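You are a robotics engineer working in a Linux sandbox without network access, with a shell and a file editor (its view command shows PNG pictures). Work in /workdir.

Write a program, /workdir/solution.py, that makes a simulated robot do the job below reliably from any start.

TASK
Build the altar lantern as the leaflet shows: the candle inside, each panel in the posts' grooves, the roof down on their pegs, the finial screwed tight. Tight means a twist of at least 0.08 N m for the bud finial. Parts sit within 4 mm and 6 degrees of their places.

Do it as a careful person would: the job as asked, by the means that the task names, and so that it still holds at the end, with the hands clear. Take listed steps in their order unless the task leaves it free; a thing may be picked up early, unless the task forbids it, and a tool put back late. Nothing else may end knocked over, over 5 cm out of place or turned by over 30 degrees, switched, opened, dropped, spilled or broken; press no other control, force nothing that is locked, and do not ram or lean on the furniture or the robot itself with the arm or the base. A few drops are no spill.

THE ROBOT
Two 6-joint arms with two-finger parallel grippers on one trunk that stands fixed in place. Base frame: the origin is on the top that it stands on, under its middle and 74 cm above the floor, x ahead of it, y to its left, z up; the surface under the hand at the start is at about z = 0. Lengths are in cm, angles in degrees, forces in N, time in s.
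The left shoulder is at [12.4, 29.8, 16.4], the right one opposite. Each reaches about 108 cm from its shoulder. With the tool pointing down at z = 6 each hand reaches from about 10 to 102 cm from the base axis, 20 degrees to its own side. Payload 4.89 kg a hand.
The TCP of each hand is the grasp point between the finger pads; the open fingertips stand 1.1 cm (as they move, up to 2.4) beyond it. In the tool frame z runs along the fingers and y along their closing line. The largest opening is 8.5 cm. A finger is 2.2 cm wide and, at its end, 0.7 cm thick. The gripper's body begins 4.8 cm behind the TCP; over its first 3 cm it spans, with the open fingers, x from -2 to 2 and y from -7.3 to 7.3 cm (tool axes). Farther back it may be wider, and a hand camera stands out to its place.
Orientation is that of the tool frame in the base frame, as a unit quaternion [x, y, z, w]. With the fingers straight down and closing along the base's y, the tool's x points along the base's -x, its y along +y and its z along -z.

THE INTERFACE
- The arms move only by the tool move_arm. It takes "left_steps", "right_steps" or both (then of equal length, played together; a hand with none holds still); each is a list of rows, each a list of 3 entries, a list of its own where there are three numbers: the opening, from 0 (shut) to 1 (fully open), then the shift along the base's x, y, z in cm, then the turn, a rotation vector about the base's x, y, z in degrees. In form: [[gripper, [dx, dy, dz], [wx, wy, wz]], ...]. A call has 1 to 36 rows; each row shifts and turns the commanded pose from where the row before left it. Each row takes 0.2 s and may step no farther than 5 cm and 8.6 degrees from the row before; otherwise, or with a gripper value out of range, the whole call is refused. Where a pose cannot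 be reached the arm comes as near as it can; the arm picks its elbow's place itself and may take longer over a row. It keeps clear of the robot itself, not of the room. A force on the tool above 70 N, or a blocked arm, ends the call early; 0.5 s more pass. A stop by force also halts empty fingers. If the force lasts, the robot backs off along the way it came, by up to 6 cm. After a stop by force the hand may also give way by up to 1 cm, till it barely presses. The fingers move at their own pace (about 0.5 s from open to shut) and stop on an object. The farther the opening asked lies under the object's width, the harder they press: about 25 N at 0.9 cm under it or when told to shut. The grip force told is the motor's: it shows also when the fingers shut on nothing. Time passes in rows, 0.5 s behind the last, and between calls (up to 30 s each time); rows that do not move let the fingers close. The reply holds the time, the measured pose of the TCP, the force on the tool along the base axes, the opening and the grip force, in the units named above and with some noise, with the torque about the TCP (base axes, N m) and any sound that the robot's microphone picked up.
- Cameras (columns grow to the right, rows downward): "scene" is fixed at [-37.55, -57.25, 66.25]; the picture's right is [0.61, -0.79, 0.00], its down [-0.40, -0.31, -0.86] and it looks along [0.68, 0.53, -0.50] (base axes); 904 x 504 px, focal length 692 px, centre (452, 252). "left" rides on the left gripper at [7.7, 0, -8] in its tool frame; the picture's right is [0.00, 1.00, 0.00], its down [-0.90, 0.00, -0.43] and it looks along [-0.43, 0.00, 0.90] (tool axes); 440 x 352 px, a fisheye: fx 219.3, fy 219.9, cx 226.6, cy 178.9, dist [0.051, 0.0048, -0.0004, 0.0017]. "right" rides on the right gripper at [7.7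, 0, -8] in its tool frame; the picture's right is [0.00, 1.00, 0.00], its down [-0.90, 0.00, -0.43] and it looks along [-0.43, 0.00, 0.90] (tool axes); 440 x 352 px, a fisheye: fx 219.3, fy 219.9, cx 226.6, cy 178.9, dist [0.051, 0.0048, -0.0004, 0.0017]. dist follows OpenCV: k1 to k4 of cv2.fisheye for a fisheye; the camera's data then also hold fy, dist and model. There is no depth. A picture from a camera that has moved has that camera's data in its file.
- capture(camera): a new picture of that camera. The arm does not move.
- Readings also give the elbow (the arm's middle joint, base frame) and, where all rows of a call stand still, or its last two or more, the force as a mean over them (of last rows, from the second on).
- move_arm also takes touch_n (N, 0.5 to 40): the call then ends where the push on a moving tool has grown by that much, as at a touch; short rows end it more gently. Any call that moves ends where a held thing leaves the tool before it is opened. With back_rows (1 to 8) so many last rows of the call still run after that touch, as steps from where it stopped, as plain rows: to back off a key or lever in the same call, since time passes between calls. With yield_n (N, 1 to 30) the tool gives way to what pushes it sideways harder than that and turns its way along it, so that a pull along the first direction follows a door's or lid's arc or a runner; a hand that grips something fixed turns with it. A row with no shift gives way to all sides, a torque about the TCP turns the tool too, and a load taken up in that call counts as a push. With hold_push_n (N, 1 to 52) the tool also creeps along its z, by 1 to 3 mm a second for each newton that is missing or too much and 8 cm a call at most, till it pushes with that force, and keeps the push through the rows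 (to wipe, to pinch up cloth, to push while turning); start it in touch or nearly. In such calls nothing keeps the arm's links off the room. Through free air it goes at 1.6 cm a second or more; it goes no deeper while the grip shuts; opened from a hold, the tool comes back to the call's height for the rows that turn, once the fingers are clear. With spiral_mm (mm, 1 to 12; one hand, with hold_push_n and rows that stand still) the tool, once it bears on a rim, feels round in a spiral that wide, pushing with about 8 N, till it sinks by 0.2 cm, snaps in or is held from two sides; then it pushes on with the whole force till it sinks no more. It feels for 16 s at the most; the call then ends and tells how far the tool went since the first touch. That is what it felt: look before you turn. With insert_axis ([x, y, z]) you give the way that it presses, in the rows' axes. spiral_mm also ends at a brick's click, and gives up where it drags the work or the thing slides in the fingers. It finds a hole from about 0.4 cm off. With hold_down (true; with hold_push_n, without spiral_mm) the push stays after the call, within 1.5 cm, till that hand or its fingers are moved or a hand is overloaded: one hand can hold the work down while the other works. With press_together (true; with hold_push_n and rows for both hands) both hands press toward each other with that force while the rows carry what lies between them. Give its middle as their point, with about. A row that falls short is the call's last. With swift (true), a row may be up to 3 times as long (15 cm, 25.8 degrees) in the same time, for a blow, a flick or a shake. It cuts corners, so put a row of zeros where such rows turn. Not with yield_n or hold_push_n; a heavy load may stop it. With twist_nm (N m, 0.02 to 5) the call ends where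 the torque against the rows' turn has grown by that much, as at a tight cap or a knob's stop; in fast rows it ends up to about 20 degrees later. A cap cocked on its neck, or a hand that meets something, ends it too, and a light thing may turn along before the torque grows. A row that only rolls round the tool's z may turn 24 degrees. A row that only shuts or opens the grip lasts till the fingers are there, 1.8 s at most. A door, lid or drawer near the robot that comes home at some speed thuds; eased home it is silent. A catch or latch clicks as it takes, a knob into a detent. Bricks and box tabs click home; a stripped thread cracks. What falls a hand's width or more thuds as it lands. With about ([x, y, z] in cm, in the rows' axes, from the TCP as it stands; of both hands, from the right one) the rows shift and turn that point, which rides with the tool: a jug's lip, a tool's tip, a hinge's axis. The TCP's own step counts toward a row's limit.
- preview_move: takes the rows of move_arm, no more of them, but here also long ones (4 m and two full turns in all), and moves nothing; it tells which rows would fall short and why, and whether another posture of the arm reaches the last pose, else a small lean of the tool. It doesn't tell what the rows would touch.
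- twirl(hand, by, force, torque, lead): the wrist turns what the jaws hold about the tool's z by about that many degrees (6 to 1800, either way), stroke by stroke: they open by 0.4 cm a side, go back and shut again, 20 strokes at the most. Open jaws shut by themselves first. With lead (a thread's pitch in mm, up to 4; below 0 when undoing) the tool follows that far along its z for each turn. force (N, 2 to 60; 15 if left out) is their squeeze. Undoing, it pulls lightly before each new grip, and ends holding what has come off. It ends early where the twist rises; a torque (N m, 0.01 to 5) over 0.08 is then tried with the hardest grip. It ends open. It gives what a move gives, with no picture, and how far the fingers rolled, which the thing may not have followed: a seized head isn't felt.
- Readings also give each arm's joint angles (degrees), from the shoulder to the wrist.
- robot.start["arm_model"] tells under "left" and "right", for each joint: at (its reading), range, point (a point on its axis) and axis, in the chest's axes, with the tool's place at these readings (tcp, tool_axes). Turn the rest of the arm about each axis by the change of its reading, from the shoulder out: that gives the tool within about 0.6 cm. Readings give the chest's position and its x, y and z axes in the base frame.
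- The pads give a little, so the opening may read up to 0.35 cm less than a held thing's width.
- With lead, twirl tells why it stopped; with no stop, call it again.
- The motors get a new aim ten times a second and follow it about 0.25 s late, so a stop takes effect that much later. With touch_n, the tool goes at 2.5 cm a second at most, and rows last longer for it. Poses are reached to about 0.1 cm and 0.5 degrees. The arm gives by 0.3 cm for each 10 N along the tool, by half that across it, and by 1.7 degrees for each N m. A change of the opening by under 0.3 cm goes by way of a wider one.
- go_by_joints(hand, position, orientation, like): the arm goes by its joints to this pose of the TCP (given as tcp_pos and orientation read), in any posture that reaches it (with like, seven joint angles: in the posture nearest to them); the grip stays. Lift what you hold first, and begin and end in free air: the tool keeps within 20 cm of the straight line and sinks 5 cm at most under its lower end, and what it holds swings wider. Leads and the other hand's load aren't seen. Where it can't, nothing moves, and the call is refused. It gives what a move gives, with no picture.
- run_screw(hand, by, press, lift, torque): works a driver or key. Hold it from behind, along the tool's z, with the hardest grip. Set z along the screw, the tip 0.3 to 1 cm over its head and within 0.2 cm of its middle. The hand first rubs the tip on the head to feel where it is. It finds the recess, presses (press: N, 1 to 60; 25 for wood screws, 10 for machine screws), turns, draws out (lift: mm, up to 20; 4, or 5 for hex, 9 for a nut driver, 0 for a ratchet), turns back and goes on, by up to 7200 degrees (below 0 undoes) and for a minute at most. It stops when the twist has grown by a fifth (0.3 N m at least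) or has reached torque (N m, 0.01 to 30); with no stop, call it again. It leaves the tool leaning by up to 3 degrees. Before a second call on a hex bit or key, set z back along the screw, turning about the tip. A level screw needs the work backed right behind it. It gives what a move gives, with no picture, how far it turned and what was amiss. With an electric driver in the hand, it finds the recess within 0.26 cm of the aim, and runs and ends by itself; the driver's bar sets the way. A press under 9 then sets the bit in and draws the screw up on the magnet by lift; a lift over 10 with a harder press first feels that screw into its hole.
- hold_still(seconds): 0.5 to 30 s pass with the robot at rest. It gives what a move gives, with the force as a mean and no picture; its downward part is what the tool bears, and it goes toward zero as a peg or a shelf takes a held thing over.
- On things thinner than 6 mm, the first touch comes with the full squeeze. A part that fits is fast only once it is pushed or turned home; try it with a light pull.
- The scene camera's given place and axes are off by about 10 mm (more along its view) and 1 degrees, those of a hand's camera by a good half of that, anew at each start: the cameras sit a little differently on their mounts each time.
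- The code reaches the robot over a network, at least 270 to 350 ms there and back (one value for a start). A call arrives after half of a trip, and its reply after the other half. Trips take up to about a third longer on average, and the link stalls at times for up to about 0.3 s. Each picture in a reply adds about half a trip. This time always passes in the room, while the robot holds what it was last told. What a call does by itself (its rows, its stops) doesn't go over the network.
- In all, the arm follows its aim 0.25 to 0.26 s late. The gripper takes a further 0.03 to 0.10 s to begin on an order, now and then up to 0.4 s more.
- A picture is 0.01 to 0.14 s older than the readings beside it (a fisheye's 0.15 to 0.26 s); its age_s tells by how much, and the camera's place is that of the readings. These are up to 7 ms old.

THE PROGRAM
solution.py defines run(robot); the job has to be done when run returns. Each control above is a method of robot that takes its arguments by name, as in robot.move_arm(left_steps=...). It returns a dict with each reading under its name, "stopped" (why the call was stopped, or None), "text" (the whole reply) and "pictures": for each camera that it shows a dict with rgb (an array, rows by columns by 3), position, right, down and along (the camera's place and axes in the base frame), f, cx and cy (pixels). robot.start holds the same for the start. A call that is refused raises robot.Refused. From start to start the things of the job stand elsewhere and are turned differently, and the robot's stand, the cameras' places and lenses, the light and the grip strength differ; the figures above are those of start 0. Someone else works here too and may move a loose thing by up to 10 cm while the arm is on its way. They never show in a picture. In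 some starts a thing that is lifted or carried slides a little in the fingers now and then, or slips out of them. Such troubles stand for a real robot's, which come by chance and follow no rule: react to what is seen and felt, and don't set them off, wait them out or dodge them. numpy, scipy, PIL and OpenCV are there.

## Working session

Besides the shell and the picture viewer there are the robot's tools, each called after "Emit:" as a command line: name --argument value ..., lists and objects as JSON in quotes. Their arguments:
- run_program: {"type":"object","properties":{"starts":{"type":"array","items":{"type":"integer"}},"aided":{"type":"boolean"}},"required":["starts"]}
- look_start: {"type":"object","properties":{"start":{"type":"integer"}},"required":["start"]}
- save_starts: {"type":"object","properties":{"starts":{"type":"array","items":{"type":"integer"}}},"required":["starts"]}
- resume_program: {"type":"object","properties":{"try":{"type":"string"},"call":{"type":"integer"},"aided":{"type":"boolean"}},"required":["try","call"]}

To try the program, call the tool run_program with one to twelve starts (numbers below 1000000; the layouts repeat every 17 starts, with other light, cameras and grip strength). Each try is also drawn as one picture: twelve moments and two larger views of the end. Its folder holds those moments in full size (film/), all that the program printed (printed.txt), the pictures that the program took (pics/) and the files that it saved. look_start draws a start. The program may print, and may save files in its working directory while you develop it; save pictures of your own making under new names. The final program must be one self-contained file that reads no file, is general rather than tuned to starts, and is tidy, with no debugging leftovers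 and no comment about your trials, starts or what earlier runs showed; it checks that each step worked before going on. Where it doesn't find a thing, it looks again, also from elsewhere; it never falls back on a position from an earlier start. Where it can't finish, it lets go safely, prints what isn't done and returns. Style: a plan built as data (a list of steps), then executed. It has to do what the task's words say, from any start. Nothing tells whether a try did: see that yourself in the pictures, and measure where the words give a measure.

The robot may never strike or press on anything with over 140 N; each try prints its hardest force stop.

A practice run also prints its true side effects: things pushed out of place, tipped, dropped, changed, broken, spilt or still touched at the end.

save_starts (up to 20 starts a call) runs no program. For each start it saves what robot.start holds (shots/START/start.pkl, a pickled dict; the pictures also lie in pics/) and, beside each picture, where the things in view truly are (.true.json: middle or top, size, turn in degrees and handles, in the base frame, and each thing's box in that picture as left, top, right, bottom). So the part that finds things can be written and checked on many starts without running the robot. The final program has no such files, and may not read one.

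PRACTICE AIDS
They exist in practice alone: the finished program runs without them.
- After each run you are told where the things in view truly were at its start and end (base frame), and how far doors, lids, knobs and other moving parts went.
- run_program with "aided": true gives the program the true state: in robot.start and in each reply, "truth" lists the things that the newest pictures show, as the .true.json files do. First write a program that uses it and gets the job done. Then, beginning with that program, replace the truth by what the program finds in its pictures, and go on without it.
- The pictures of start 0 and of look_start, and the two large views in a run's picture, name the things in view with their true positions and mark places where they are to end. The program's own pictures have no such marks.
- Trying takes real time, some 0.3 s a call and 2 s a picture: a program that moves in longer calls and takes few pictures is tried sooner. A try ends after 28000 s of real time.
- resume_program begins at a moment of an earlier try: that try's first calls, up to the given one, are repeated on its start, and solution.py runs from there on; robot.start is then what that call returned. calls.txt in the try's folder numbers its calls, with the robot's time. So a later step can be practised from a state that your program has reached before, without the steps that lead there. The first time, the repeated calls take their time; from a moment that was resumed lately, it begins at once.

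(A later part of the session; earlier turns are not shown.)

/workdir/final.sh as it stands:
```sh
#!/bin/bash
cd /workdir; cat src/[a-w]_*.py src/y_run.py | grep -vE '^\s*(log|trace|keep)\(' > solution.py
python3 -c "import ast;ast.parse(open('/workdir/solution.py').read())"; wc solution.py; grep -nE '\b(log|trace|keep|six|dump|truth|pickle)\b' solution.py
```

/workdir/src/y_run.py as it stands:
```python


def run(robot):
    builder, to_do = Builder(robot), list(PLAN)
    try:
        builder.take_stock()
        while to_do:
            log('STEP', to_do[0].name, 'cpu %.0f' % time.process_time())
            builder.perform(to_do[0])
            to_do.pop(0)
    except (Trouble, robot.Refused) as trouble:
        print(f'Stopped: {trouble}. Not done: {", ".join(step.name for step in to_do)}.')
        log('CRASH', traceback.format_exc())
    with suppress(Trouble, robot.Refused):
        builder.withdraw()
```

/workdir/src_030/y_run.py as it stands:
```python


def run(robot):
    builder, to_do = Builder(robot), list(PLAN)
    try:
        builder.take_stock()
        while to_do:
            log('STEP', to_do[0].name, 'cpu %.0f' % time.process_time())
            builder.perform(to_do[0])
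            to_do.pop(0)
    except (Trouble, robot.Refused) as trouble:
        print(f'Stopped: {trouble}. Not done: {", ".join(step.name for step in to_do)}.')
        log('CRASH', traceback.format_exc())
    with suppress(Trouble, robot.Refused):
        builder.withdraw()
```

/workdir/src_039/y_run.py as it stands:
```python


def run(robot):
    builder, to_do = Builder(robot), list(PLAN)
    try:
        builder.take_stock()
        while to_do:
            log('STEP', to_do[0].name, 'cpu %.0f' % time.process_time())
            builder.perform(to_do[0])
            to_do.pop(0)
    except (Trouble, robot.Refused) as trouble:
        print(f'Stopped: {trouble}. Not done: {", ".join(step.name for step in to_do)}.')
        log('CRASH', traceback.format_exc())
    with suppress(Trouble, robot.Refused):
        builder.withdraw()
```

```bash
cd /workdir; cat src/b_arm.py
```

```text
# ---------------------------------------------------------------- geometry

ORIGIN, UP, OWN = np.zeros(3), np.array([0.0, 0.0, 1.0]), np.eye(4)


def wrap(angle, period=360.0):
    return (angle + period / 2) % period - period / 2


def heading(angle):
    """Level unit vectors at these angles from the x axis."""
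    a = np.radians(angle)
    return np.stack([np.cos(a), np.sin(a), np.zeros_like(a)], -1)


def bearing(v):
    return np.degrees(np.arctan2(v[..., 1], v[..., 0]))


def unit(v):
    return v / np.maximum(np.linalg.norm(v, axis=-1, keepdims=True), 1e-9)


def frame(place=(0, 0, 0), turn=(0, 0, 0)):
    """A rigid motion from a shift and a rotation vector."""
    T = np.eye(4)
    T[:3, :3] = Rotation.from_rotvec(turn, degrees=True).as_matrix()
    T[:3, 3] = place
    return T


def upright(x, y, z=0.0, yaw=0.0):
    return frame((x, y, z), (0, 0, yaw))


def apply(T, points):
    return np.asarray(points) @ T[:3, :3].T + T[:3, 3]


def turn_between(T_from, T_to):
    """The rotation vector, in base axes, that takes one frame's axes to another's."""
    return Rotation.from_matrix(T_to[:3, :3] @ T_from[:3, :3].T).as_rotvec(degrees=True)


def tool_pose(place, yaw, pitch=0.0):
    """A pose (x, y, z, yaw, roll, pitch); pitch swings the fingers away from the camera, roll tilts their closing line."""
    return np.array([*place, yaw, 0.0, pitch])


def tool_frames(poses):
    poses = np.asarray(poses, float)
    yaw, (roll, pitch) = poses[..., 3], np.radians([poses[..., 4:5], poses[..., 5:]])
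    ahead, aside = heading(yaw), heading(yaw + 90)
    over = UP * np.cos(roll) - aside * np.sin(roll)
    T = np.zeros(poses.shape[:-1] + (4, 4))
    T[..., :3, 0] = -ahead * np.cos(pitch) - over * np.sin(pitch)
    T[..., :3, 1] = aside * np.cos(roll) + UP * np.sin(roll)
    T[..., :3, 2] = ahead * np.sin(pitch) - over * np.cos(pitch)
    T[..., :3, 3] = poses[..., :3]
    T[..., 3, 3] = 1
    return T


def pose_of(T):
    yaw = wrap(bearing(T[:3, 1]) - 90)
    ahead = heading(yaw) @ T[:3, :3]
    return np.array([*T[:3, 3], yaw, *np.degrees([np.arcsin(T[2, 1]), np.arctan2(ahead[2], -ahead[0])])])


def raised(pose, dz):
    return pose + np.array([0, 0, dz, 0, 0, 0])


def chain(a, b, radius, count):
    """Spheres (x, y, z, r) that fill the capsules from points a to points b."""
    a, b = np.asarray(a, float), np.asarray(b, float)
    t = np.linspace(0, 1, count)[:, None]
    centres = a[..., None, :] * (1 - t) + b[..., None, :] * t
    return np.concatenate([centres, np.full(centres.shape[:-1] + (1,), radius)], -1)


class Obstacles:
    """Thin columns (x, y, top) that stand on the bench, and spheres (x, y, z, r)."""

    def __init__(self, columns, spheres):
        points = np.vstack([columns - drop * UP for drop in np.arange(0, 90, 1.5)])
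        self.tree, self.spheres = cKDTree(points[points[:, 2] > 0]), spheres

    def gap(self, spheres):
        centres, radii = spheres[..., :3].reshape(-1, 3), spheres[..., 3].ravel()
        to_columns = self.tree.query(centres, distance_upper_bound=12)[0] - 0.4
        to_spheres = (cdist(centres, self.spheres[:, :3]) - self.spheres[:, 3]).min(1)
        return (np.minimum(to_columns, to_spheres) - radii).min()


# ---------------------------------------------------------------- the arms

FULL_OPENING = 8.5
LOOSE_HEIGHT = 6.3  # of the tallest thing that someone may have put in the way
CAMERA = frame((7.7, 0.0, -8.0), (0, -25.5, 0)) @ upright(0, 0, 0, 90)
STILL = (np.zeros(3), np.zeros(3))
MAST = np.vstack([chain([0.5, 0, 1], [0.5, 0, 3], 5.2, 2), *[chain([-9, y, 9], [5.5, y, 9], 1.6, 11) for y in (-1.2, 1.2)],
                  chain([1, 0, 10], [-15, 0, 88], 2.3, 24), [[-10, 0, 84, 8]]])


def fingertip(opening):
    """How far the fingertips stand beyond the TCP."""
    return np.sqrt(5.715 ** 2 - (opening / 2 - 0.5) ** 2) - 3.3


def hand_spheres(opening):
    """The gripper and its camera as spheres in the tool frame; the last two are the fingertips."""
    y, z = opening / 2, fingertip(opening)
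    finger = np.array([[0, y + 0.4, z - 1.0, 1.0], [0, y + 0.6, z - 2.8, 1.2], [0, y + 0.7, z - 5.5, 1.5],
                       [0, y + 2.3, z - 5.8, 1.2], [0, y / 2 + 3.6, z - 8.0, 1.8], [0, 4.2, -8.5, 2.2]])
    body = [[0, 0, -7.0, 2.2], [0, 0, -10.5, 3.9], [0, 0, -13, 3.9], [4.8, 0, -11.5, 2.0], [8.3, 0, -9.5, 2.8]]
    return np.vstack([body, *zip(finger[::-1], finger[::-1] * [1, -1, 1, 1])])


class Trouble(Exception):
    """A step did not go as planned."""


class Slipped(Trouble):
    """The held part left the fingers."""


class Cramped(Trouble):
    """There is no room to take a part to a place."""


class Arm:
    """One arm: its shape, its readings and its moves."""

    SHOULDER_Z, OFFSET, UPPER, FORE, WRIST, HAND = 16.4, 13.4, 42.5, 39.2, 10.0, 24.2

    def __init__(self, robot, side):
        self.robot, self.side = robot, side
        self.inward = 1 if side == 'right' else -1
        self.foot = np.array([*robot.start['arm_model'][side]['point'][0][:2], 0.0])
        self.hand, self.mount = Part('hand', np.eye(4), solids=[]), Part('mount', np.eye(4), solids=[])
        self.load = np.zeros((0, 4))
        self.read(robot.start)
        self.aim = self.tool.copy()
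        self.grip = min(self.width, FULL_OPENING)

    def read(self, reply):
        turn = Rotation.from_quat(reply[f'{self.side}_orientation']).as_rotvec(degrees=True)
        self.hand.local = frame(reply[f'{self.side}_tcp_pos'], turn)
        self.force = np.array(reply[f'{self.side}_contact_force'])
        self.width = reply[f'{self.side}_width']
        self.reply = reply

    @property
    def tool(self):
        return self.hand.local

    @property
    def pose(self):
        return pose_of(self.tool)

    def swing(self, poses):
        """The bearing of the arm's plane, and the wrist's distance along it."""
        T = tool_frames(poses)
        wrist = T[..., :3, 3] - self.HAND * T[..., :3, 2] - self.foot
        out = np.sqrt(np.maximum(wrist[..., 0] ** 2 + wrist[..., 1] ** 2 - self.OFFSET ** 2, 1e-6))
        return bearing(wrist) - self.inward * np.degrees(np.arctan2(self.OFFSET, out)), out

    def in_plane(self, swing, out, z, roll=0.0):
        """The pose with the fingers down, given by the arm's plane."""
        p = self.foot + out * heading(swing) + self.inward * self.OFFSET * heading(swing + 90)
        return tool_pose(p + z * UP, swing + roll)

    def unwound(self, pose):
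        """The same pose with the yaw that the wrist reaches without passing its end."""
        pose = np.array(pose, float)
        swing = self.swing(pose)[0]
        pose[3] = swing + wrap(pose[3] - swing)
        return pose

    def shape(self, poses, opening, load):
        """Spheres of the arm's root, its middle and its hand at these poses, and how far its joints stay from their ends."""
        poses = np.atleast_2d(poses)
        T = tool_frames(poses)
        along = T[:, :3, 2]
        swing, out = self.swing(poses)
        u, v = heading(swing), self.inward * heading(swing + 90)
        normal = np.cross(v, along)
        link = -self.inward * unit(normal)
        wrist = T[:, :3, 3] - self.HAND * along
        bend = wrist - self.WRIST * link
        cap = bend - link - 2.5 * link[:, 2:].clip(0) * UP  # the rim of this housing hangs lower where it leans
        hub = np.broadcast_to(self.foot + self.SHOULDER_Z * UP, u.shape)
        a, b = np.sum((bend - hub) * u, 1), bend[:, 2] - self.SHOULDER_Z
        fold = np.arccos(np.clip((a * a + b * b - self.UPPER ** 2 - self.FORE ** 2) / (2 * self.UPPER * self.FORE), -1, 1))
        lean = np.arctan2(a, b) - np.arctan2(self.FORE * np.sin(fold), self.UPPER + self.FORE * np.cos(fold))
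        elbow = hub + self.UPPER * (np.sin(lean)[:, None] * u + np.cos(lean)[:, None] * UP)
        roll = np.degrees(np.arccos(np.clip(-np.sum(T[:, :3, 0] * link, 1), -1, 1)))
        slack = np.min([74.5 - np.abs(np.degrees(fold) - 88), 172.5 - roll, out - 7.5, 60 * np.linalg.norm(normal, axis=1) - 23.5])
        root = np.hstack([chain(hub - 13 * UP, hub - 7 * UP, 6.8, 2), chain(hub, hub + 15.5 * v, 6.1, 5),
                          chain(hub + 13.8 * v, elbow + 13.8 * v, 5.0, 11)])
        middle = np.hstack([chain(elbow, elbow + 14.7 * v, 5.8, 4), chain(elbow + 0.7 * v, bend - 12.7 * v, 4.0, 11),
                            chain(bend - 14.5 * v, bend, 4.0, 5), chain(cap, wrist, 4.0, 4),
                            chain(wrist - 2 * along, wrist + 9 * along, 4.0, 4)])
        local = np.vstack([hand_spheres(opening), load])
        hand = np.concatenate([np.einsum('nij,mj->nmi', T[:, :3, :3], local[:, :3]) + T[:, None, :3, 3],
                               np.broadcast_to(local[:, 3:], (len(T), len(local), 1))], -1)
        return root, middle, hand, slack

    def spheres(self, pose):
        return np.hstack(self.shape(pose, self.width, self.load)[:3])[0]

    def gaps(self, poses, obstacles, opening, load, floor=0.0):
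        """How far the arm stays from the obstacles, from where the robot holds it off itself, the hand from both
        the obstacles and a level floor, and the joints from their ends."""
        root, middle, hand, slack = self.shape(poses, opening, load)
        if slack < -10:
            return np.full(4, -100.0)
        ends = np.hstack([middle[:, 12:], hand])
        own = np.linalg.norm(ends[:, :, None, :3] - root[:, None, :, :3], axis=-1) - ends[:, :, None, 3] - root[:, None, :, 3]
        low = np.hstack([middle, hand if floor else hand[:, :-2 - len(load)]])
        return np.array([obstacles.gap(np.hstack([root, middle])), own.min() - 3.0,
                         min(obstacles.gap(hand), (low[..., 2] - low[..., 3]).min() - floor), slack])

    def clearance(self, poses, *scene):
        return self.gaps(poses, *scene).min()

    def leg(self, start, goal, curved=False):
        """Poses a row apart from one pose to another: straight, or round the arm's foot."""
        t = np.linspace(0, 1, 50)[:, None]
        dense = start + (goal - start) * t
        if curved:
            ends = np.array([start[:3], goal[:3]]) - self.foot
            angle, radius = bearing(ends), np.hypot(ends[:, 0], ends[:, 1])
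            dense[:, :2] = (self.foot + (radius[0] + np.diff(radius) * t) * heading(angle[0] + np.diff(angle) * t[:, 0]))[:, :2]
        steps = np.diff(dense, axis=0)
        rows = 49 * max(np.linalg.norm(steps[:, :3], axis=1).max() / 4.0, np.linalg.norm(steps[:, 3:], axis=1).max() / 7.5)
        at = np.linspace(0, 49, int(rows) + 2)
        return np.array([np.interp(at, np.arange(50), column) for column in dense.T]).T

    def route(self, start, goal, *scene):
        """The lowest clear way up, across and down between two poses, or else the clearest: (clearance, poses)."""
        start, goal = self.unwound(start), self.unwound(goal)
        ends = [self.gaps(pose, *scene) for pose in (start, goal)]
        # What is tight at either end may stay as tight on the way up and down; a joint may also on the way across.
        allowed, extra = np.maximum(1.8, 2.8 - np.array(ends)), [0, 0, 0, max(2.8 - ends[0][3], 0)]
        best, merit = (-100.0, None), -100.0
        for height in [0, *np.arange(min(start[2], goal[2]) + 4, 53, 4)] if ends[0][3] > -10 and ends[1][3] > 0.5 else []:
            a, b = raised(start, max(height - start[2], 0)), raised(goal, max(height - goal[2], 0))
            up, down = self.leg(start, a), self.leg(b, goal)
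            shafts = np.min([self.gaps(poses, *scene) + more for poses, more in zip((up, down), allowed)], 0)
            for curved in (False, True) if shafts.min() > 0 else ():
                across = self.leg(a, b, curved)
                gaps = np.min([self.gaps(across, *scene, LOOSE_HEIGHT) + extra, shafts], 0).clip(max=2.5)
                if gaps.sum() + 10 * min(gaps.min(), 0.6) > merit + 0.1:
                    merit = gaps.sum() + 10 * min(gaps.min(), 0.6)
                    best = gaps.min(), np.vstack([poses[1:] for poses in (up, across, down) if np.ptp(poses, axis=0).any()] or [goal])
                if gaps.min() == 2.5:
                    return best
        return best

    def refuses(self, *ways):
        """Whether the robot itself would stop short somewhere along these ways."""
        poses = [way[int(index)] for way in ways for index in np.linspace(0, len(way) - 1, min(len(way), 16))]
        frames = [self.aim, *tool_frames(poses)]
        steps = [[self.grip / FULL_OPENING, (U[:3, 3] - T[:3, 3]).tolist(), turn_between(T, U).tolist()]
                 for T, U in zip(frames, frames[1:])]
        preview = self.robot.preview_move(**{f'{self.side}_steps': steps})
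        log('   preview', preview['text'][:200])
        return 'fall short' in preview['text']

    def send(self, rows, **options):
        """Plays rows of (shift, turn) with the present grip; tells whether a touch ended them."""
        steps = [[self.grip / FULL_OPENING, shift.tolist(), turn.tolist()] for shift, turn in rows]
        try:
            self.read(self.robot.move_arm(**{f'{self.side}_steps': steps}, **options))
        except self.robot.Refused as refusal:
            raise Trouble(f'a move was refused: {refusal}') from refusal
        for shift, turn in rows:
            self.aim[:3, :3] = frame(turn=turn)[:3, :3] @ self.aim[:3, :3]
            self.aim[:3, 3] += shift
        trace(self, rows, options)
        stopped = self.reply['stopped'] or ''
        if 'touch_n' in options and 'as was asked' in stopped or 'hold_push_n' in options and not stopped:
            self.aim[2, 3] = self.tool[2, 3]
        elif stopped or 'out of reach' in self.reply['text']:
            self.aim = self.tool.copy()
            if 'left the tool' in stopped:
                raise Slipped('it slipped out of the fingers')
            raise Trouble(f'the {self.side} arm was stopped: {stopped or "out of reach"}')
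        return bool(stopped)

    def follow(self, poses):
        """Moves through free air along some poses, and comes to rest."""
        frames = [self.aim, *tool_frames(poses)]
        rows = []
        for T, U in zip(frames, frames[1:]):
            shift, turn = U[:3, 3] - T[:3, 3], turn_between(T, U)
            count = int(max(np.linalg.norm(shift) / 4.9, np.linalg.norm(turn) / 8.4)) + 1
            rows += [(shift / count, turn / count)] * count
        rows += [STILL] * 2
        for first in range(0, len(rows), 36):
            self.send(rows[first:first + 36])
        miss, twist = self.tool[:3, 3] - self.aim[:3, 3], turn_between(self.aim, self.tool)
        self.aim[:3, 3] += np.where(np.abs(miss) > 0.2, 1.0, 0.3) * miss
        self.aim[:3, :3] = frame(turn=np.where(np.abs(twist) > 0.5, 1.0, 0.3) * twist)[:3, :3] @ self.aim[:3, :3]

    def unfold(self):
        """Brings an arm that is bent over backward across its shoulder, and round to the front with its elbow up."""
        shoulder = self.reply[f'{self.side}_joint angles'][0]
        if abs(wrap(self.inward * shoulder - self.swing(self.pose)[0])) > 20:
            poses = [self.in_plane(self.inward * angle, 27, 52) for angle in np.linspace(shoulder, -25, 24)]
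            T = tool_frames(poses[0])
            self.read(self.robot.go_by_joints(hand=self.side, position=T[:3, 3].tolist(), like=[shoulder, -20, 0, 85, 65, 90, 0],
                                              orientation=Rotation.from_matrix(T[:3, :3]).as_quat().tolist()))
            log('UNFOLD', self.reply['text'])
            self.aim = self.tool.copy()
            self.follow(poses)

    def glide(self, goal, point=ORIGIN):
        """Sinks to a nearby pose in short stages, each of which mends what the last one missed at a point of the tool;
        tells whether a touch stopped it."""
        wanted = tool_frames(goal)
        for stages in (4, 3, 2, 1, 1, 1, 1):
            shift, turn = apply(wanted, point) - apply(self.tool, point), turn_between(self.tool, wanted)
            turn *= np.abs(turn) > [0.55, 0.55, 0.3]
            if np.hypot(*shift[:2]) < 0.05 and not turn.any() and abs(shift[2]) < 0.12:
                break
            shift -= np.cross(np.radians(turn), self.tool[:3, :3] @ point)
            shift *= np.where(np.abs(shift) > 0.15, 1.0, 0.8) / [1, 1, stages]
            count = int(max(np.linalg.norm(shift) / 0.4, np.linalg.norm(turn) / 3)) + 1
            if self.send([(shift / count, turn / count)] * count + [STILL], touch_n=6):
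                return True
        return False

    def lower(self, distance, step, touch):
        """Goes down by a distance or until a touch of this force; tells whether it touched."""
        count = min(int(abs(distance) / step) + 1, 36)
        return self.send([(-UP * distance / count, STILL[1])] * count, touch_n=touch)

    def rise(self, distance, step=0.6):
        count = min(int(abs(distance) / step) + 1, 35)
        self.send([(UP * distance / count, STILL[1])] * count + [STILL])

    def push(self, force, rows, twist=0.0, point=ORIGIN):
        """Presses down for some rows, first twisting about the upright line through a point of the tool."""
        turn = twist / 2 * UP
        shift = np.cross(self.tool[:3, :3] @ point, np.radians(turn))
        self.send([(shift, turn)] * 2 + [STILL] * (rows - 2), hold_push_n=force, insert_axis=[0, 0, -1])

    def twirl(self, angle, torque, pitch):
        """Turns what stands between the jaws down its thread; tells why it stopped early, if it did."""
        self.read(self.robot.twirl(hand=self.side, by=angle, force=15, torque=torque, lead=10 * pitch))
        self.aim, self.grip = self.tool.copy(), self.width
        return self.reply['stopped'] or ''

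    def set_grip(self, opening):
        self.grip = opening
        self.send([STILL] * 2)
```

```bash
cd /workdir; cat src/d_sight.py; cat src/z_dev.py faults.py
```

```text
# ---------------------------------------------------------------- seeing

# Colours (from above, from the side) as multiples of the bench's red, green and blue.
PAINTS = {
    'walnut': [(1.16, 0.67, 0.69), (0.54, 0.27, 0.21)],
    'ebony': [(1.31, 0.83, 0.92), (0.59, 0.29, 0.22)],
    'hollow': [(0.26, 0.11, 0.09), (0.23, 0.09, 0.05)],
    'pine': [(1.6, 1.04, 0.94), (0.93, 0.61, 0.52)],
    'gilt': [(2.0, 1.21, 0.83), (1.15, 0.64, 0.36)],
    'brass': [(1.25, 0.76, 0.21), (0.9, 0.59, 0.16)],
    'red': [(1.82, 0.81, 0.7), (1.0, 0.42, 0.3)],
    'wax': [(2.5, 1.9, 2.0), (0.98, 0.77, 0.67)],
    'robot': [(np.nan,) * 3, (np.nan,) * 3],
}


def cast(eye, rays, parts):
    """How far rays from the eye go among these parts, and the colour that they meet."""
    depth = eye[2] / np.maximum(-rays[:, 2], 1e-3)
    colour = np.ones_like(rays)
    for part in parts:
        pose = part.pose
        origin, ways = (eye - pose[:3, 3]) @ pose[:3, :3], rays @ pose[:3, :3]
        for solid in part.solids:
            to = solid.centre - origin
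            near = np.flatnonzero(to @ to - (ways @ to) ** 2 < solid.radius ** 2)
            if len(near):
                slope = ways[near] @ solid.planes[:, :3].T + 1e-12
                reach = -(solid.planes @ [*origin, 1]) / slope
                entry = np.where(slope < 0, reach, -np.inf)
                first = entry.max(1)
                hit = (first > 0) & (first < np.where(slope > 0, reach, np.inf).min(1)) & (first < depth[near])
                upward = solid.planes[entry[hit].argmax(1), :3] @ pose[2, :3] > 0.6
                depth[near[hit]] = first[hit]
                colour[near[hit]] = np.where(upward[:, None], *PAINTS[solid.paint])
    return depth, colour


def leeway(points, way, parts):
    """How far each of some points could go along a way before it met the bench or one of these parts."""
    eye = points.mean(0) - 2000 * way
    return cast(eye, unit(points - eye), parts)[0] - np.linalg.norm(points - eye, axis=1)


class View:
    """One picture of a hand's camera, with its colours as multiples of the bench's."""

    def __init__(self, picture, tool, mount, opening, arms):
        rgb = picture['rgb'].astype(np.float32)
        red, green, blue = np.moveaxis(cv2.blur(rgb, (3, 3)), 2, 0)
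        bench = (green > 1.12 * red) & (green > 1.05 * blue) & (green > 40)
        self.rgb = rgb / np.median(rgb[bench] if bench.sum() > 500 else rgb.reshape(-1, 3), 0).clip(1)
        self.focal = np.array([picture['f'], picture['fy']])
        self.middle = np.array([picture['cx'], picture['cy']])
        self.dist = picture['dist']
        self.given, self.mount, self.arms = tool @ CAMERA, mount, arms
        self.blinds = [Part('fingers', tool, solids=finger_solids(opening))]
        self.free = None

    @property
    def pose(self):
        return self.given @ self.mount.local

    def project(self, points):
        pose = self.pose
        q = (points - pose[:3, 3]) @ pose[:3, :3]
        off = np.maximum(np.hypot(q[..., :1], q[..., 1:2]), 1e-9)
        angle = np.arctan2(off, q[..., 2:])
        return self.middle + self.focal * angle * np.polyval([*self.dist[::-1], 1], angle ** 2) * q[..., :2] / off

    def shows(self, pixels, margin=3):
        inside = (pixels > margin) & (pixels < np.array(self.rgb.shape[1::-1]) - 1 - margin)
        return inside.all(-1) & (np.linalg.norm(pixels - self.middle, axis=-1) < 238 - margin)

    def sample(self, image, pixels):
        pixels = pixels.astype(np.float32)
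        return cv2.remap(image, pixels[..., 0], pixels[..., 1], cv2.INTER_CUBIC, borderMode=cv2.BORDER_REPLICATE)

    def rays(self, pixels):
        flat = (pixels - self.middle) / self.focal
        off = angle = np.maximum(np.linalg.norm(flat, axis=-1, keepdims=True), 1e-9)
        for _ in range(4):
            angle = off / np.polyval([*self.dist[::-1], 1], angle ** 2)
        return np.concatenate([flat / off * np.sin(angle), np.cos(angle)], -1) @ self.pose[:3, :3].T

    def clear(self, pixels):
        """Whether the robot leaves the sight free at these pixels."""
        if self.free is None:
            grid = np.stack(np.meshgrid(*[np.arange(2, size, 4.0) for size in self.rgb.shape[1::-1]]), -1)
            eye, rays = self.pose[:3, 3], self.rays(grid).reshape(-1, 3)
            hidden = np.isnan(cast(eye, rays, self.blinds)[1][:, 0]) | self.behind_arms(eye + 200 * rays)
            self.free = (~hidden).reshape(grid.shape[:2]).astype(np.float32)
        return self.sample(self.free, pixels / 4 - 0.5) > 0.5

    def behind_arms(self, points):
        eye = self.pose[:3, 3]
        to = self.arms[:, :3] - eye
        along = unit(points - eye) @ to.T
        return ((np.sum(to * to, 1) - along ** 2 < self.arms[:, 3] ** 2) & (along > 0)
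                & (along < np.linalg.norm(points - eye, axis=1)[:, None])).any(1)


class Edges:
    """The edges that some parts should show in a view, and the colour steps that are there across them."""

    STEP = 0.5

    def __init__(self, view, parts, scene, reach):
        self.view, self.parts = view, parts
        eye = view.pose[:3, 3]
        marks, owner, weight, crease = [], [], [], []
        for index, part in enumerate(parts):
            origin = apply(np.linalg.inv(part.pose), eye)
            for solid in part.solids:
                facing = np.einsum('nfk,nk->nf', solid.marks[:, 2:], origin - solid.marks[:, 0]) > 0
                sharp = np.sum(solid.marks[:, 2] * solid.marks[:, 3], 1) < 0.6
                drawn = ((facing[:, 0] != facing[:, 1]) | (facing.all(1) & sharp)) & (solid.weight > 0)
                marks.append(solid.marks[drawn, :2])
                crease += [*facing.all(1)[drawn]]
                owner += [index] * drawn.sum()
                weight += [solid.weight] * drawn.sum()
        marks, self.owner, self.weight = np.vstack(marks), np.array(owner), np.array(weight, float)
        self.local = marks[:, 0]
        points, along = self.points(), np.einsum('nij,nj->ni', self.poses()[:, :3, :3], marks[:, 1])
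        rays, distance = unit(points - eye), np.linalg.norm(points - eye, axis=1)
        aside = unit(np.cross(rays, along)) * 0.7 / view.focal[0]
        depth, colour = cast(eye, unit(np.vstack([rays, rays + aside, rays - aside])), [*scene, *view.blinds])
        _, ahead, behind = np.split(colour, 3)
        self.pixels = view.project(points)
        run = view.project(points + 0.1 * along) - self.pixels
        self.normals = unit(run[:, ::-1] * [-1, 1])
        self.normals *= np.sign(np.sum(self.normals * (view.project(points + aside) - self.pixels), 1))[:, None]
        # Shadows change brightness but not hue, so a step in brightness counts only where it is large.
        step, shade = ahead - behind, unit(ahead + behind)
        brighter = np.sum(step * shade, 1, keepdims=True)
        heeded = 0.25 * np.clip(np.abs(brighter) / np.linalg.norm(ahead + behind, axis=1, keepdims=True) * 8 - 1, 0, 1)
        probe = step - (1 - heeded) * brighter * shade
        contrast = np.nan_to_num(np.sum(step * probe, 1) / np.sum((ahead + behind) ** 2, 1))
        self.weight *= np.minimum(np.linalg.norm(run, axis=1) * 1.5, 1)
        keep = ((depth[:len(points)] > distance - 0.08) & (contrast > 0.004) & view.shows(self.pixels)
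                & ~view.behind_arms(points))
        for name in ('local', 'owner', 'weight', 'pixels', 'normals'):
            setattr(self, name, getattr(self, name)[keep])
        self.offsets = np.arange(-reach, reach + 0.1, self.STEP)
        self.steps = np.zeros((0, len(self.offsets)))
        if keep.any():
            probe = (probe / np.sum(step * probe, 1, keepdims=True).clip(1e-6))[keep]
            line = self.pixels[:, None] + self.offsets[:, None] * self.normals[:, None]
            tangent = self.normals[:, None, ::-1] * [-1, 1]
            colours = sum(view.sample(view.rgb, line + k * tangent) for k in (-1, 0, 1)) / 3
            self.steps = gaussian_filter1d(np.einsum('nsk,nk->ns', colours, probe), 1.3, order=1, mode='nearest') / self.STEP
            # In the hand's shade a top may be darker than its sides.
            shaded = (np.array(crease) & (distance < 14))[keep]
            self.steps[shaded] = np.abs(self.steps[shaded])

    def poses(self):
        return np.array([part.pose for part in self.parts])[self.owner]

    def points(self):
        poses = self.poses()
        return np.einsum('nij,nj->ni', poses[:, :3, :3], self.local) + poses[:, :3, 3]

    def shifts(self):
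        """How far the edges now lie from where they were first drawn, across themselves."""
        return np.sum((self.view.project(self.points()) - self.pixels) * self.normals, 1)

    def support(self, shifts):
        """How well the picture bears out each of several sets of shifts."""
        strength = self.steps.clip(0) / (self.steps.clip(0) + 0.12)
        index = np.rint((shifts - self.offsets[0]) / self.STEP).astype(int).clip(0, len(self.offsets) - 1)
        return strength[np.arange(len(strength)), index] @ self.weight

    def lock(self, shifts):
        """Ties each edge to the colour step nearest to these shifts."""
        before, here, after = self.steps[:, :-2], self.steps[:, 1:-1], self.steps[:, 2:]
        merit = np.where((here > before) & (here >= after), here, 0) * np.exp(-(self.offsets[1:-1] - shifts[:, None]) ** 2 / 4)
        at = np.arange(len(here)), merit.argmax(1)
        bend = np.minimum(before[at] - 2 * here[at] + after[at], -1e-9)
        self.found = self.offsets[1:-1][at[1]] + self.STEP * (0.5 * (before[at] - after[at]) / bend).clip(-1, 1)
        self.trust = self.weight * (merit[at] > 1e-4) * (here[at] / 0.12).clip(0, 1) ** 2

    def agreement(self):
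        """The weight of the edges that the picture shows where they now lie, and of them all."""
        return (np.sqrt(self.trust * self.weight) * (np.abs(self.found - self.shifts()) < 1.2)).sum(), self.weight.sum()


class Play:
    """How far some parts may be off: likely shifts and turns, each in a frame that is fixed in its part."""

    def __init__(self, *entries):
        self.entries = [(part, part.local @ pivot, np.linalg.inv(pivot), np.array(spread, float))
                        for part, spread, pivot in entries]
        self.free = np.flatnonzero(np.concatenate([spread for *_, spread in self.entries]))
        self.now = np.zeros(len(self.free))

    def set(self, amounts):
        self.now = amounts
        every = np.zeros((len(self.entries), 6))
        every.flat[self.free] = amounts
        for (part, before, after, spread), amount in zip(self.entries, every):
            part.local = before @ frame(*np.split(amount * spread, 2)) @ after

    def slopes(self, edges):
        """The edges' shifts, and how they change with each amount."""
        now, columns = self.now, []
        for nudge in [*np.eye(len(now)) * 1e-3, 0]:
            self.set(now + nudge)
            columns.append(np.concatenate([e.shifts() for e in edges]))
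        return columns[-1], (np.array(columns[:-1]) - columns[-1]).T / 1e-3

    def hunt(self, edges):
        """Locks the edges of some views at the best of many trial poses."""
        models = [(e, *self.slopes([e])) for e in edges]
        chance = np.random.default_rng(0)
        best = np.zeros((1, len(self.now)))
        for width, count in ((1.2, 3000), (0.3, 1000), (0.1, 600), (0.03, 400)):
            parents = best[chance.integers(len(best), size=count)]
            trials = np.vstack([best, parents + chance.normal(0, width, parents.shape)])
            support = sum(e.support(shifts + trials @ slopes.T) for e, shifts, slopes in models)
            best = trials[np.argsort(-support * np.exp(-0.01 * np.sum(trials ** 2, 1)))[:count // 200]]
        for e, shifts, slopes in models:
            e.lock(shifts + slopes @ best[0])
        return best[0]

    def solve(self, edges, widths):
        """Fits the amounts to locked edges, heeding less and less those that lie far off."""
        found, trust = np.concatenate([e.found for e in edges]), np.concatenate([e.trust for e in edges])
        for width in widths:
            shifts, slopes = self.slopes(edges)
            change = np.zeros_like(self.now)
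            for _ in range(5):
                heed = trust / (1 + ((found - shifts - slopes @ change) / width) ** 2) ** 2
                change = np.linalg.solve(slopes.T @ (heed[:, None] * slopes) + np.eye(len(change)),
                                         slopes.T @ (heed * (found - shifts)) - self.now)
            self.set(self.now + change)


def refine(views, parts, scene, play, rounds=2):
    """Fits poses that are nearly right to the edges in some views; tells what share of them agrees, and of how many."""
    for _ in range(rounds):
        edges = [Edges(view, parts, scene, 5) for view in views]
        for e in edges:
            e.lock(np.zeros(len(e.weight)))
        play.solve(edges, (2.0, 1.0))
    agreed, total = np.sum([e.agreement() for e in edges], 0)
    return agreed / max(total, 1), total


def track(views, parts, scene, play):
    """Fits poses that may be off by some pixels to the edges in some views."""
    play.set(play.hunt([Edges(view, parts, scene, 16) for view in views]))
    return refine(views, parts, scene, play)

FAULTS = {}
exec(open('/workdir/faults.py').read())
START = int(os.getcwd().split('start')[-1].split('_')[0]) if 'start' in os.getcwd() else -1
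PENDING = {k: list(v) for k, v in FAULTS.get(START, {}).items()}
NOW = [None]
def fault(kind):
    todo = PENDING.get(NOW[0])
    if todo and todo[0][0] == kind:
        log('INJECT', NOW[0], todo[0]); return todo.pop(0)[1]
_locate = Finder.locate
def locate(self, part, views, least):
    _locate(self, part, views, least); c = apply(part.pose, part.middle)
    T = [t for t in self.active.reply.get('truth', []) + OUT[-1].get('shot', []) if part.kind in t['name'] and 'rack' not in t['name'] and 'centre' in t]
    if T:
        t = min(T, key=lambda t: np.linalg.norm(c - t['centre'])); log('   TRUE', t['centre'], 'tilt', t.get('tilt'), 'off %.2f' % np.linalg.norm(c - t['centre']), 'found' if part not in self.missing else 'NOT found', 'carrier', part.carrier and part.carrier.kind)
Finder.locate = locate
_perform, _lift, _travel = Builder.perform, Builder.lift, Builder.travel
def perform(self, step):
    NOW[0] = step.name
    if step.kind not in PENDING.get('skip', ()): return _perform(self, step)
def regrip(self, part, grasp, s):
    arm = grasp.arm; arm.set_grip(grasp.how.opening); arm.rise(s); arm.set_grip(grasp.how.shut)
def let_fall(arm):
    grip = arm.grip; arm.set_grip(min(arm.width + 1.0, 8.5)); arm.set_grip(grip); raise Slipped('it slipped out of the fingers')
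def lift(self, part, grasp):
    s = fault('slide')
    if s: regrip(self, part, grasp, s)
    s = fault('late slide')
    if s: regrip(self, part, grasp, s); return grasp.arm.rise(LIFT)
    h = fault('fall')
    if h: grasp.arm.rise(h); let_fall(grasp.arm)
    e = fault('edge')
    if e:
        arm = grasp.arm; arm.rise(LIFT)
        for sign in (1, -1):
            T = part.pose @ upright(sign * e[0], 0, 0) @ frame(turn=(0, sign * e[1], 0)); T = frame(0.4 * UP) @ settled(part, T, self.scene(part)); P = pose_of(T @ np.linalg.inv(part.local))
            room, poses = self.way(arm, raised(P, 4))
            if room > 1 and arm.clearance(P, self.surroundings(arm), 2, NO_LOAD) > 0.5 and not arm.refuses(poses, [P]):
                arm.follow(poses); arm.follow([P]); let_fall(arm)
        log('   no room for the fault')
    m = fault('miss')
    if m:
        arm = grasp.arm; arm.rise(m[0]); arm.follow([tool_pose(arm.pose[:3] + m[1] * heading(bearing(self.things['panel rack'].pose[:3, 1])), arm.pose[3]) + [0, 0, 0, 0, m[2], 0]]); let_fall(arm)
    return _lift(self, part, grasp)
def travel(self, arm, goal):
    k = fault('carry') if len(arm.load) else None
    if k is not None:
        k, side = k
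        poses = self.way(arm, goal)[1][:k + 2] + np.r_[side * heading(arm.pose[3] + 90), 0, 0, 0]; F = [arm.aim, *tool_frames(poses)]
        steps = [[(arm.grip if i < k else min(arm.width + 0.8, 8.5)) / 8.5, (U[:3, 3] - T[:3, 3]).tolist(), turn_between(T, U).tolist()] for i, (T, U) in enumerate(zip(F, F[1:]))]
        arm.read(self.robot.move_arm(**{arm.side + '_steps': steps})); arm.aim = arm.tool.copy(); log('   dropped at', arm.pose, arm.reply['stopped'])
        arm.set_grip(arm.grip); raise Slipped('it slipped out of the fingers')
    f = fault('drop') if len(arm.load) else None
    if f is None: return _travel(self, arm, goal)
    room, poses = self.way(arm, goal)
    d = np.linalg.norm(poses[:, :2] - poses[0, :2], axis=1)
    arm.follow(poses[:int(np.argmax(d >= f * d[-1])) + 1]); let_fall(arm)
Builder.perform, Builder.lift, Builder.travel = perform, lift, travel

real_run = run
def run(robot):
    try: real_run(robot)
    except Exception:
        import traceback; log('CRASH', traceback.format_exc())
    finally: dump()
FAULTS = {818: {'skip': ['panel'], 'roof': [('drop', 0.29), ('carry', (4, -0.04)), ('drop', 0.84)], 'finial on its stud': [('carry', (1, -0.25)), ('drop', 0.51)], 'candle': [('drop', 0.58)]}, 819: {'skip': ['panel'], 'roof': [('drop', 0.39), ('carry', (1, -0.04)), ('drop', 0.56)], 'finial on its stud': [('carry', (3, 0.25)), ('drop', 0.62)], 'candle': [('drop', 0.23)]}, 820: {'skip': ['panel'], 'roof': [('drop', 0.44), ('carry', (4, 0.12)), ('drop', 0.75)], 'finial on its stud': [('carry', (1, 0.1)), ('drop', 0.7)], 'candle': [('drop', 0.24)]}, 821: {'skip': ['panel'], 'roof': [('drop', 0.16), ('carry', (2, 0.08)), ('drop', 0.81)], 'finial on its stud': [('carry', (2, -0.05)), ('drop', 0.71)], 'candle': [('drop', 0.51)]}, 822: {'skip': ['panel'],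 'roof': [('drop', 0.34), ('carry', (4, -0.4)), ('drop', 0.53)], 'finial on its stud': [('carry', (3, -0.18)), ('drop', 0.8)], 'candle': [('drop', 0.8)]}, 823: {'skip': ['panel'], 'roof': [('drop', 0.4), ('carry', (3, -0.15)), ('drop', 0.59)], 'finial on its stud': [('carry', (2, -0.38)), ('drop', 0.54)], 'candle': [('drop', 0.26)]}}
```

```bash
cd /workdir; ./final.sh; awk 'length>125 {print FILENAME": "FNR": "length": "$0}' solution.py; python3 -m pyflakes solution.py 2>&1 | head
```

```text
 1800 11163 92998 solution.py
651:        keep = ((depth[:len(points)] > distance - 0.08) & (contrast > 0.004) & view.shows(self.pixels)
654:            setattr(self, name, getattr(self, name)[keep])
657:        if keep.any():
658:            probe = (probe / np.sum(step * probe, 1, keepdims=True).clip(1e-6))[keep]
664:            shaded = (np.array(crease) & (distance < 14))[keep]
770:    red, green, blue = np.moveaxis(np.log(np.asarray(rgb, np.float32) + 0.03), -1, 0)
solution.py: 212: 131:         slack = np.min([74.5 - np.abs(np.degrees(fold) - 88), 172.5 - roll, out - 7.5, 60 * np.linalg.norm(normal, axis=1) - 23.5])
solution.py: 233: 126:         own = np.linalg.norm(ends[:, :, None, :3] - root[:, None, :, :3], axis=-1) - ends[:, :, None, 3] - root[:, None, :, 3]
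solution.py: 248: 128:             dense[:, :2] = (self.foot + (radius[0] + np.diff(radius) * t) * heading(angle[0] + np.diff(angle) * t[:, 0]))[:, :2]
solution.py: 270: 134:                     best = gaps.min(), np.vstack([poses[1:] for poses in (up, across, down) if np.ptp(poses, axis=0).any()] or [goal])
solution.py: 325: 129:             self.read(self.robot.go_by_joints(hand=self.side, position=T[:3, 3].tolist(), like=[shoulder, -20, 0, 85, 65, 90, 0],
solution.py: 445: 139:                    *[Solid('hollow', rectangle(5.9, 0.6), [(2.1, 1), (2.205, 1)], upright(x, y), weight=0) for x, y, _ in SLOTS['panel']]],
solution.py: 687: 127:         merit = np.where((here > before) & (here >= after), here, 0) * np.exp(-(self.offsets[1:-1] - shifts[:, None]) ** 2 / 4)
solution.py: 809: 127:             values = seen * np.array([view.sample(image, p) for view, image, p in zip(self.views, self.images[paint], pixels)])
solution.py: 827: 143:                         if solid.weight and solid.paint != 'hollow' and solid.corners[:, 2].min() < local[0, 0, 2] < solid.corners[:, 2].max():
solution.py: 828: 129:                             gaps[solid.paint] = np.minimum(gaps.get(solid.paint, np.inf), (local @ solid.planes[1:-1].T).max(-1))
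solution.py: 846: 128:         return cv2.filter2D(values.astype(np.float32), -1, mask.astype(np.float32) / mask.sum(), borderType=cv2.BORDER_CONSTANT)
solution.py: 872: 128:     """How much better (up to 1) or worse (down to -1) a paint accounts for each pixel of some views than the known parts do."""
solution.py: 885: 129:             known = nearness(*[tones(cv2.GaussianBlur(rgb, (0, 0), 1.2)) for rgb in (view.rgb, cv2.resize(colour, size))]) + 0.05
solution.py: 1052: 127:         view = View(picture, tool, arm.mount, arm.width, np.vstack([MAST, root[0], middle[0, :-8], other.spheres(other.pose)]))
solution.py: 1067: 131:         views = [self.look_at(arm, np.array([x, y, 0]), distance, yaw + np.array([0, 30, -30, 60, -60])) for x, y, yaw in stations]
solution.py: 1088: 131:         return survey.candidates(self.group(thing), levels, np.arange(0, max(period, 1), 6) - period / 2, columns_of(self.scene()))
solution.py: 1126: 131:                  for roll, distance, aside in ((-150, 25, 0), (-90, 32, 9), (-30, 25, 0), (30, 32, -9), (90, 25, 0), (150, 32, 9))]
solution.py: 1270: 130:         for part.local in [place for place in map(place_of, self.seats[part]) if place[2, 2] > 0.99 and self.vacant(part, place)]:
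solution.py: 1345: 131:     'post': Handling(11.5, 2.9, 3.4, 1.0, 2.0, (0, 10, -10, 180), (0, 15), 360, (2, -4, 6, -8), (0.05, 0.02, 0.15, 0.1, 1.0, 4.0)),
solution.py: 1355: 130:     'panel': STANDING['panel']._replace(height=8.0, bite=1.0, opening=7.2, shut=4.8, width=5.76, pitches=SLANTS, twists=(1.5, -3),
solution.py: 1375: 127:     """The handlings for a part that leans or lies, each with the way to what bears it and how far that is, in its own axes."""
solution.py: 1385: 130:     """The ways for a hand to hold a part as it stands, leans or lies: (handling, the tool's frame in the part's, awkwardness)."""
solution.py: 1433: 130:         columns = [self.columns(), self.columns(part if part.astray else part.root), self.columns(part, (seat.onto or part).root)]
solution.py: 1434: 126:         # The shapes are rough, so a part that is astray is tried with less room; a lying post only if waiting has not helped.
solution.py: 1483: 129:                 if min(room, spare) > 0.5 and arm.gaps(twisted, *scene)[0] > 0 and not arm.refuses(there, [take], over, twisted):
solution.py: 1497: 126:         """Notes if a standing post's grooves face the other way, which does not show while it lies; tells whether they do."""
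solution.py: 1546: 133:         if arm.glide(raised(pose, standoff(part, grasp) - 1.2)) or arm.lower(arm.pose[2] - pose[2] - 0.8, 0.5, 6) or arm.glide(pose):
solution.py: 1580: 129:         touched = height() > entry and (arm.glide(raised(seated, entry + 0.4), foot) or arm.lower(height() - rim + 0.4, 0.12, 4))
solution.py: 1666: 127:         """The cost of the best grasp that takes a part to a seat; a panel's foot is from now on the end that serves better."""
solution.py: 1754: 127:         self.seats[part].append(seat._replace(local=seat.local @ frame(THREAD_PITCH * max(THREAD_TURNS - self.turns, 0) * UP)))
python3.13: No module named pyflakes
```

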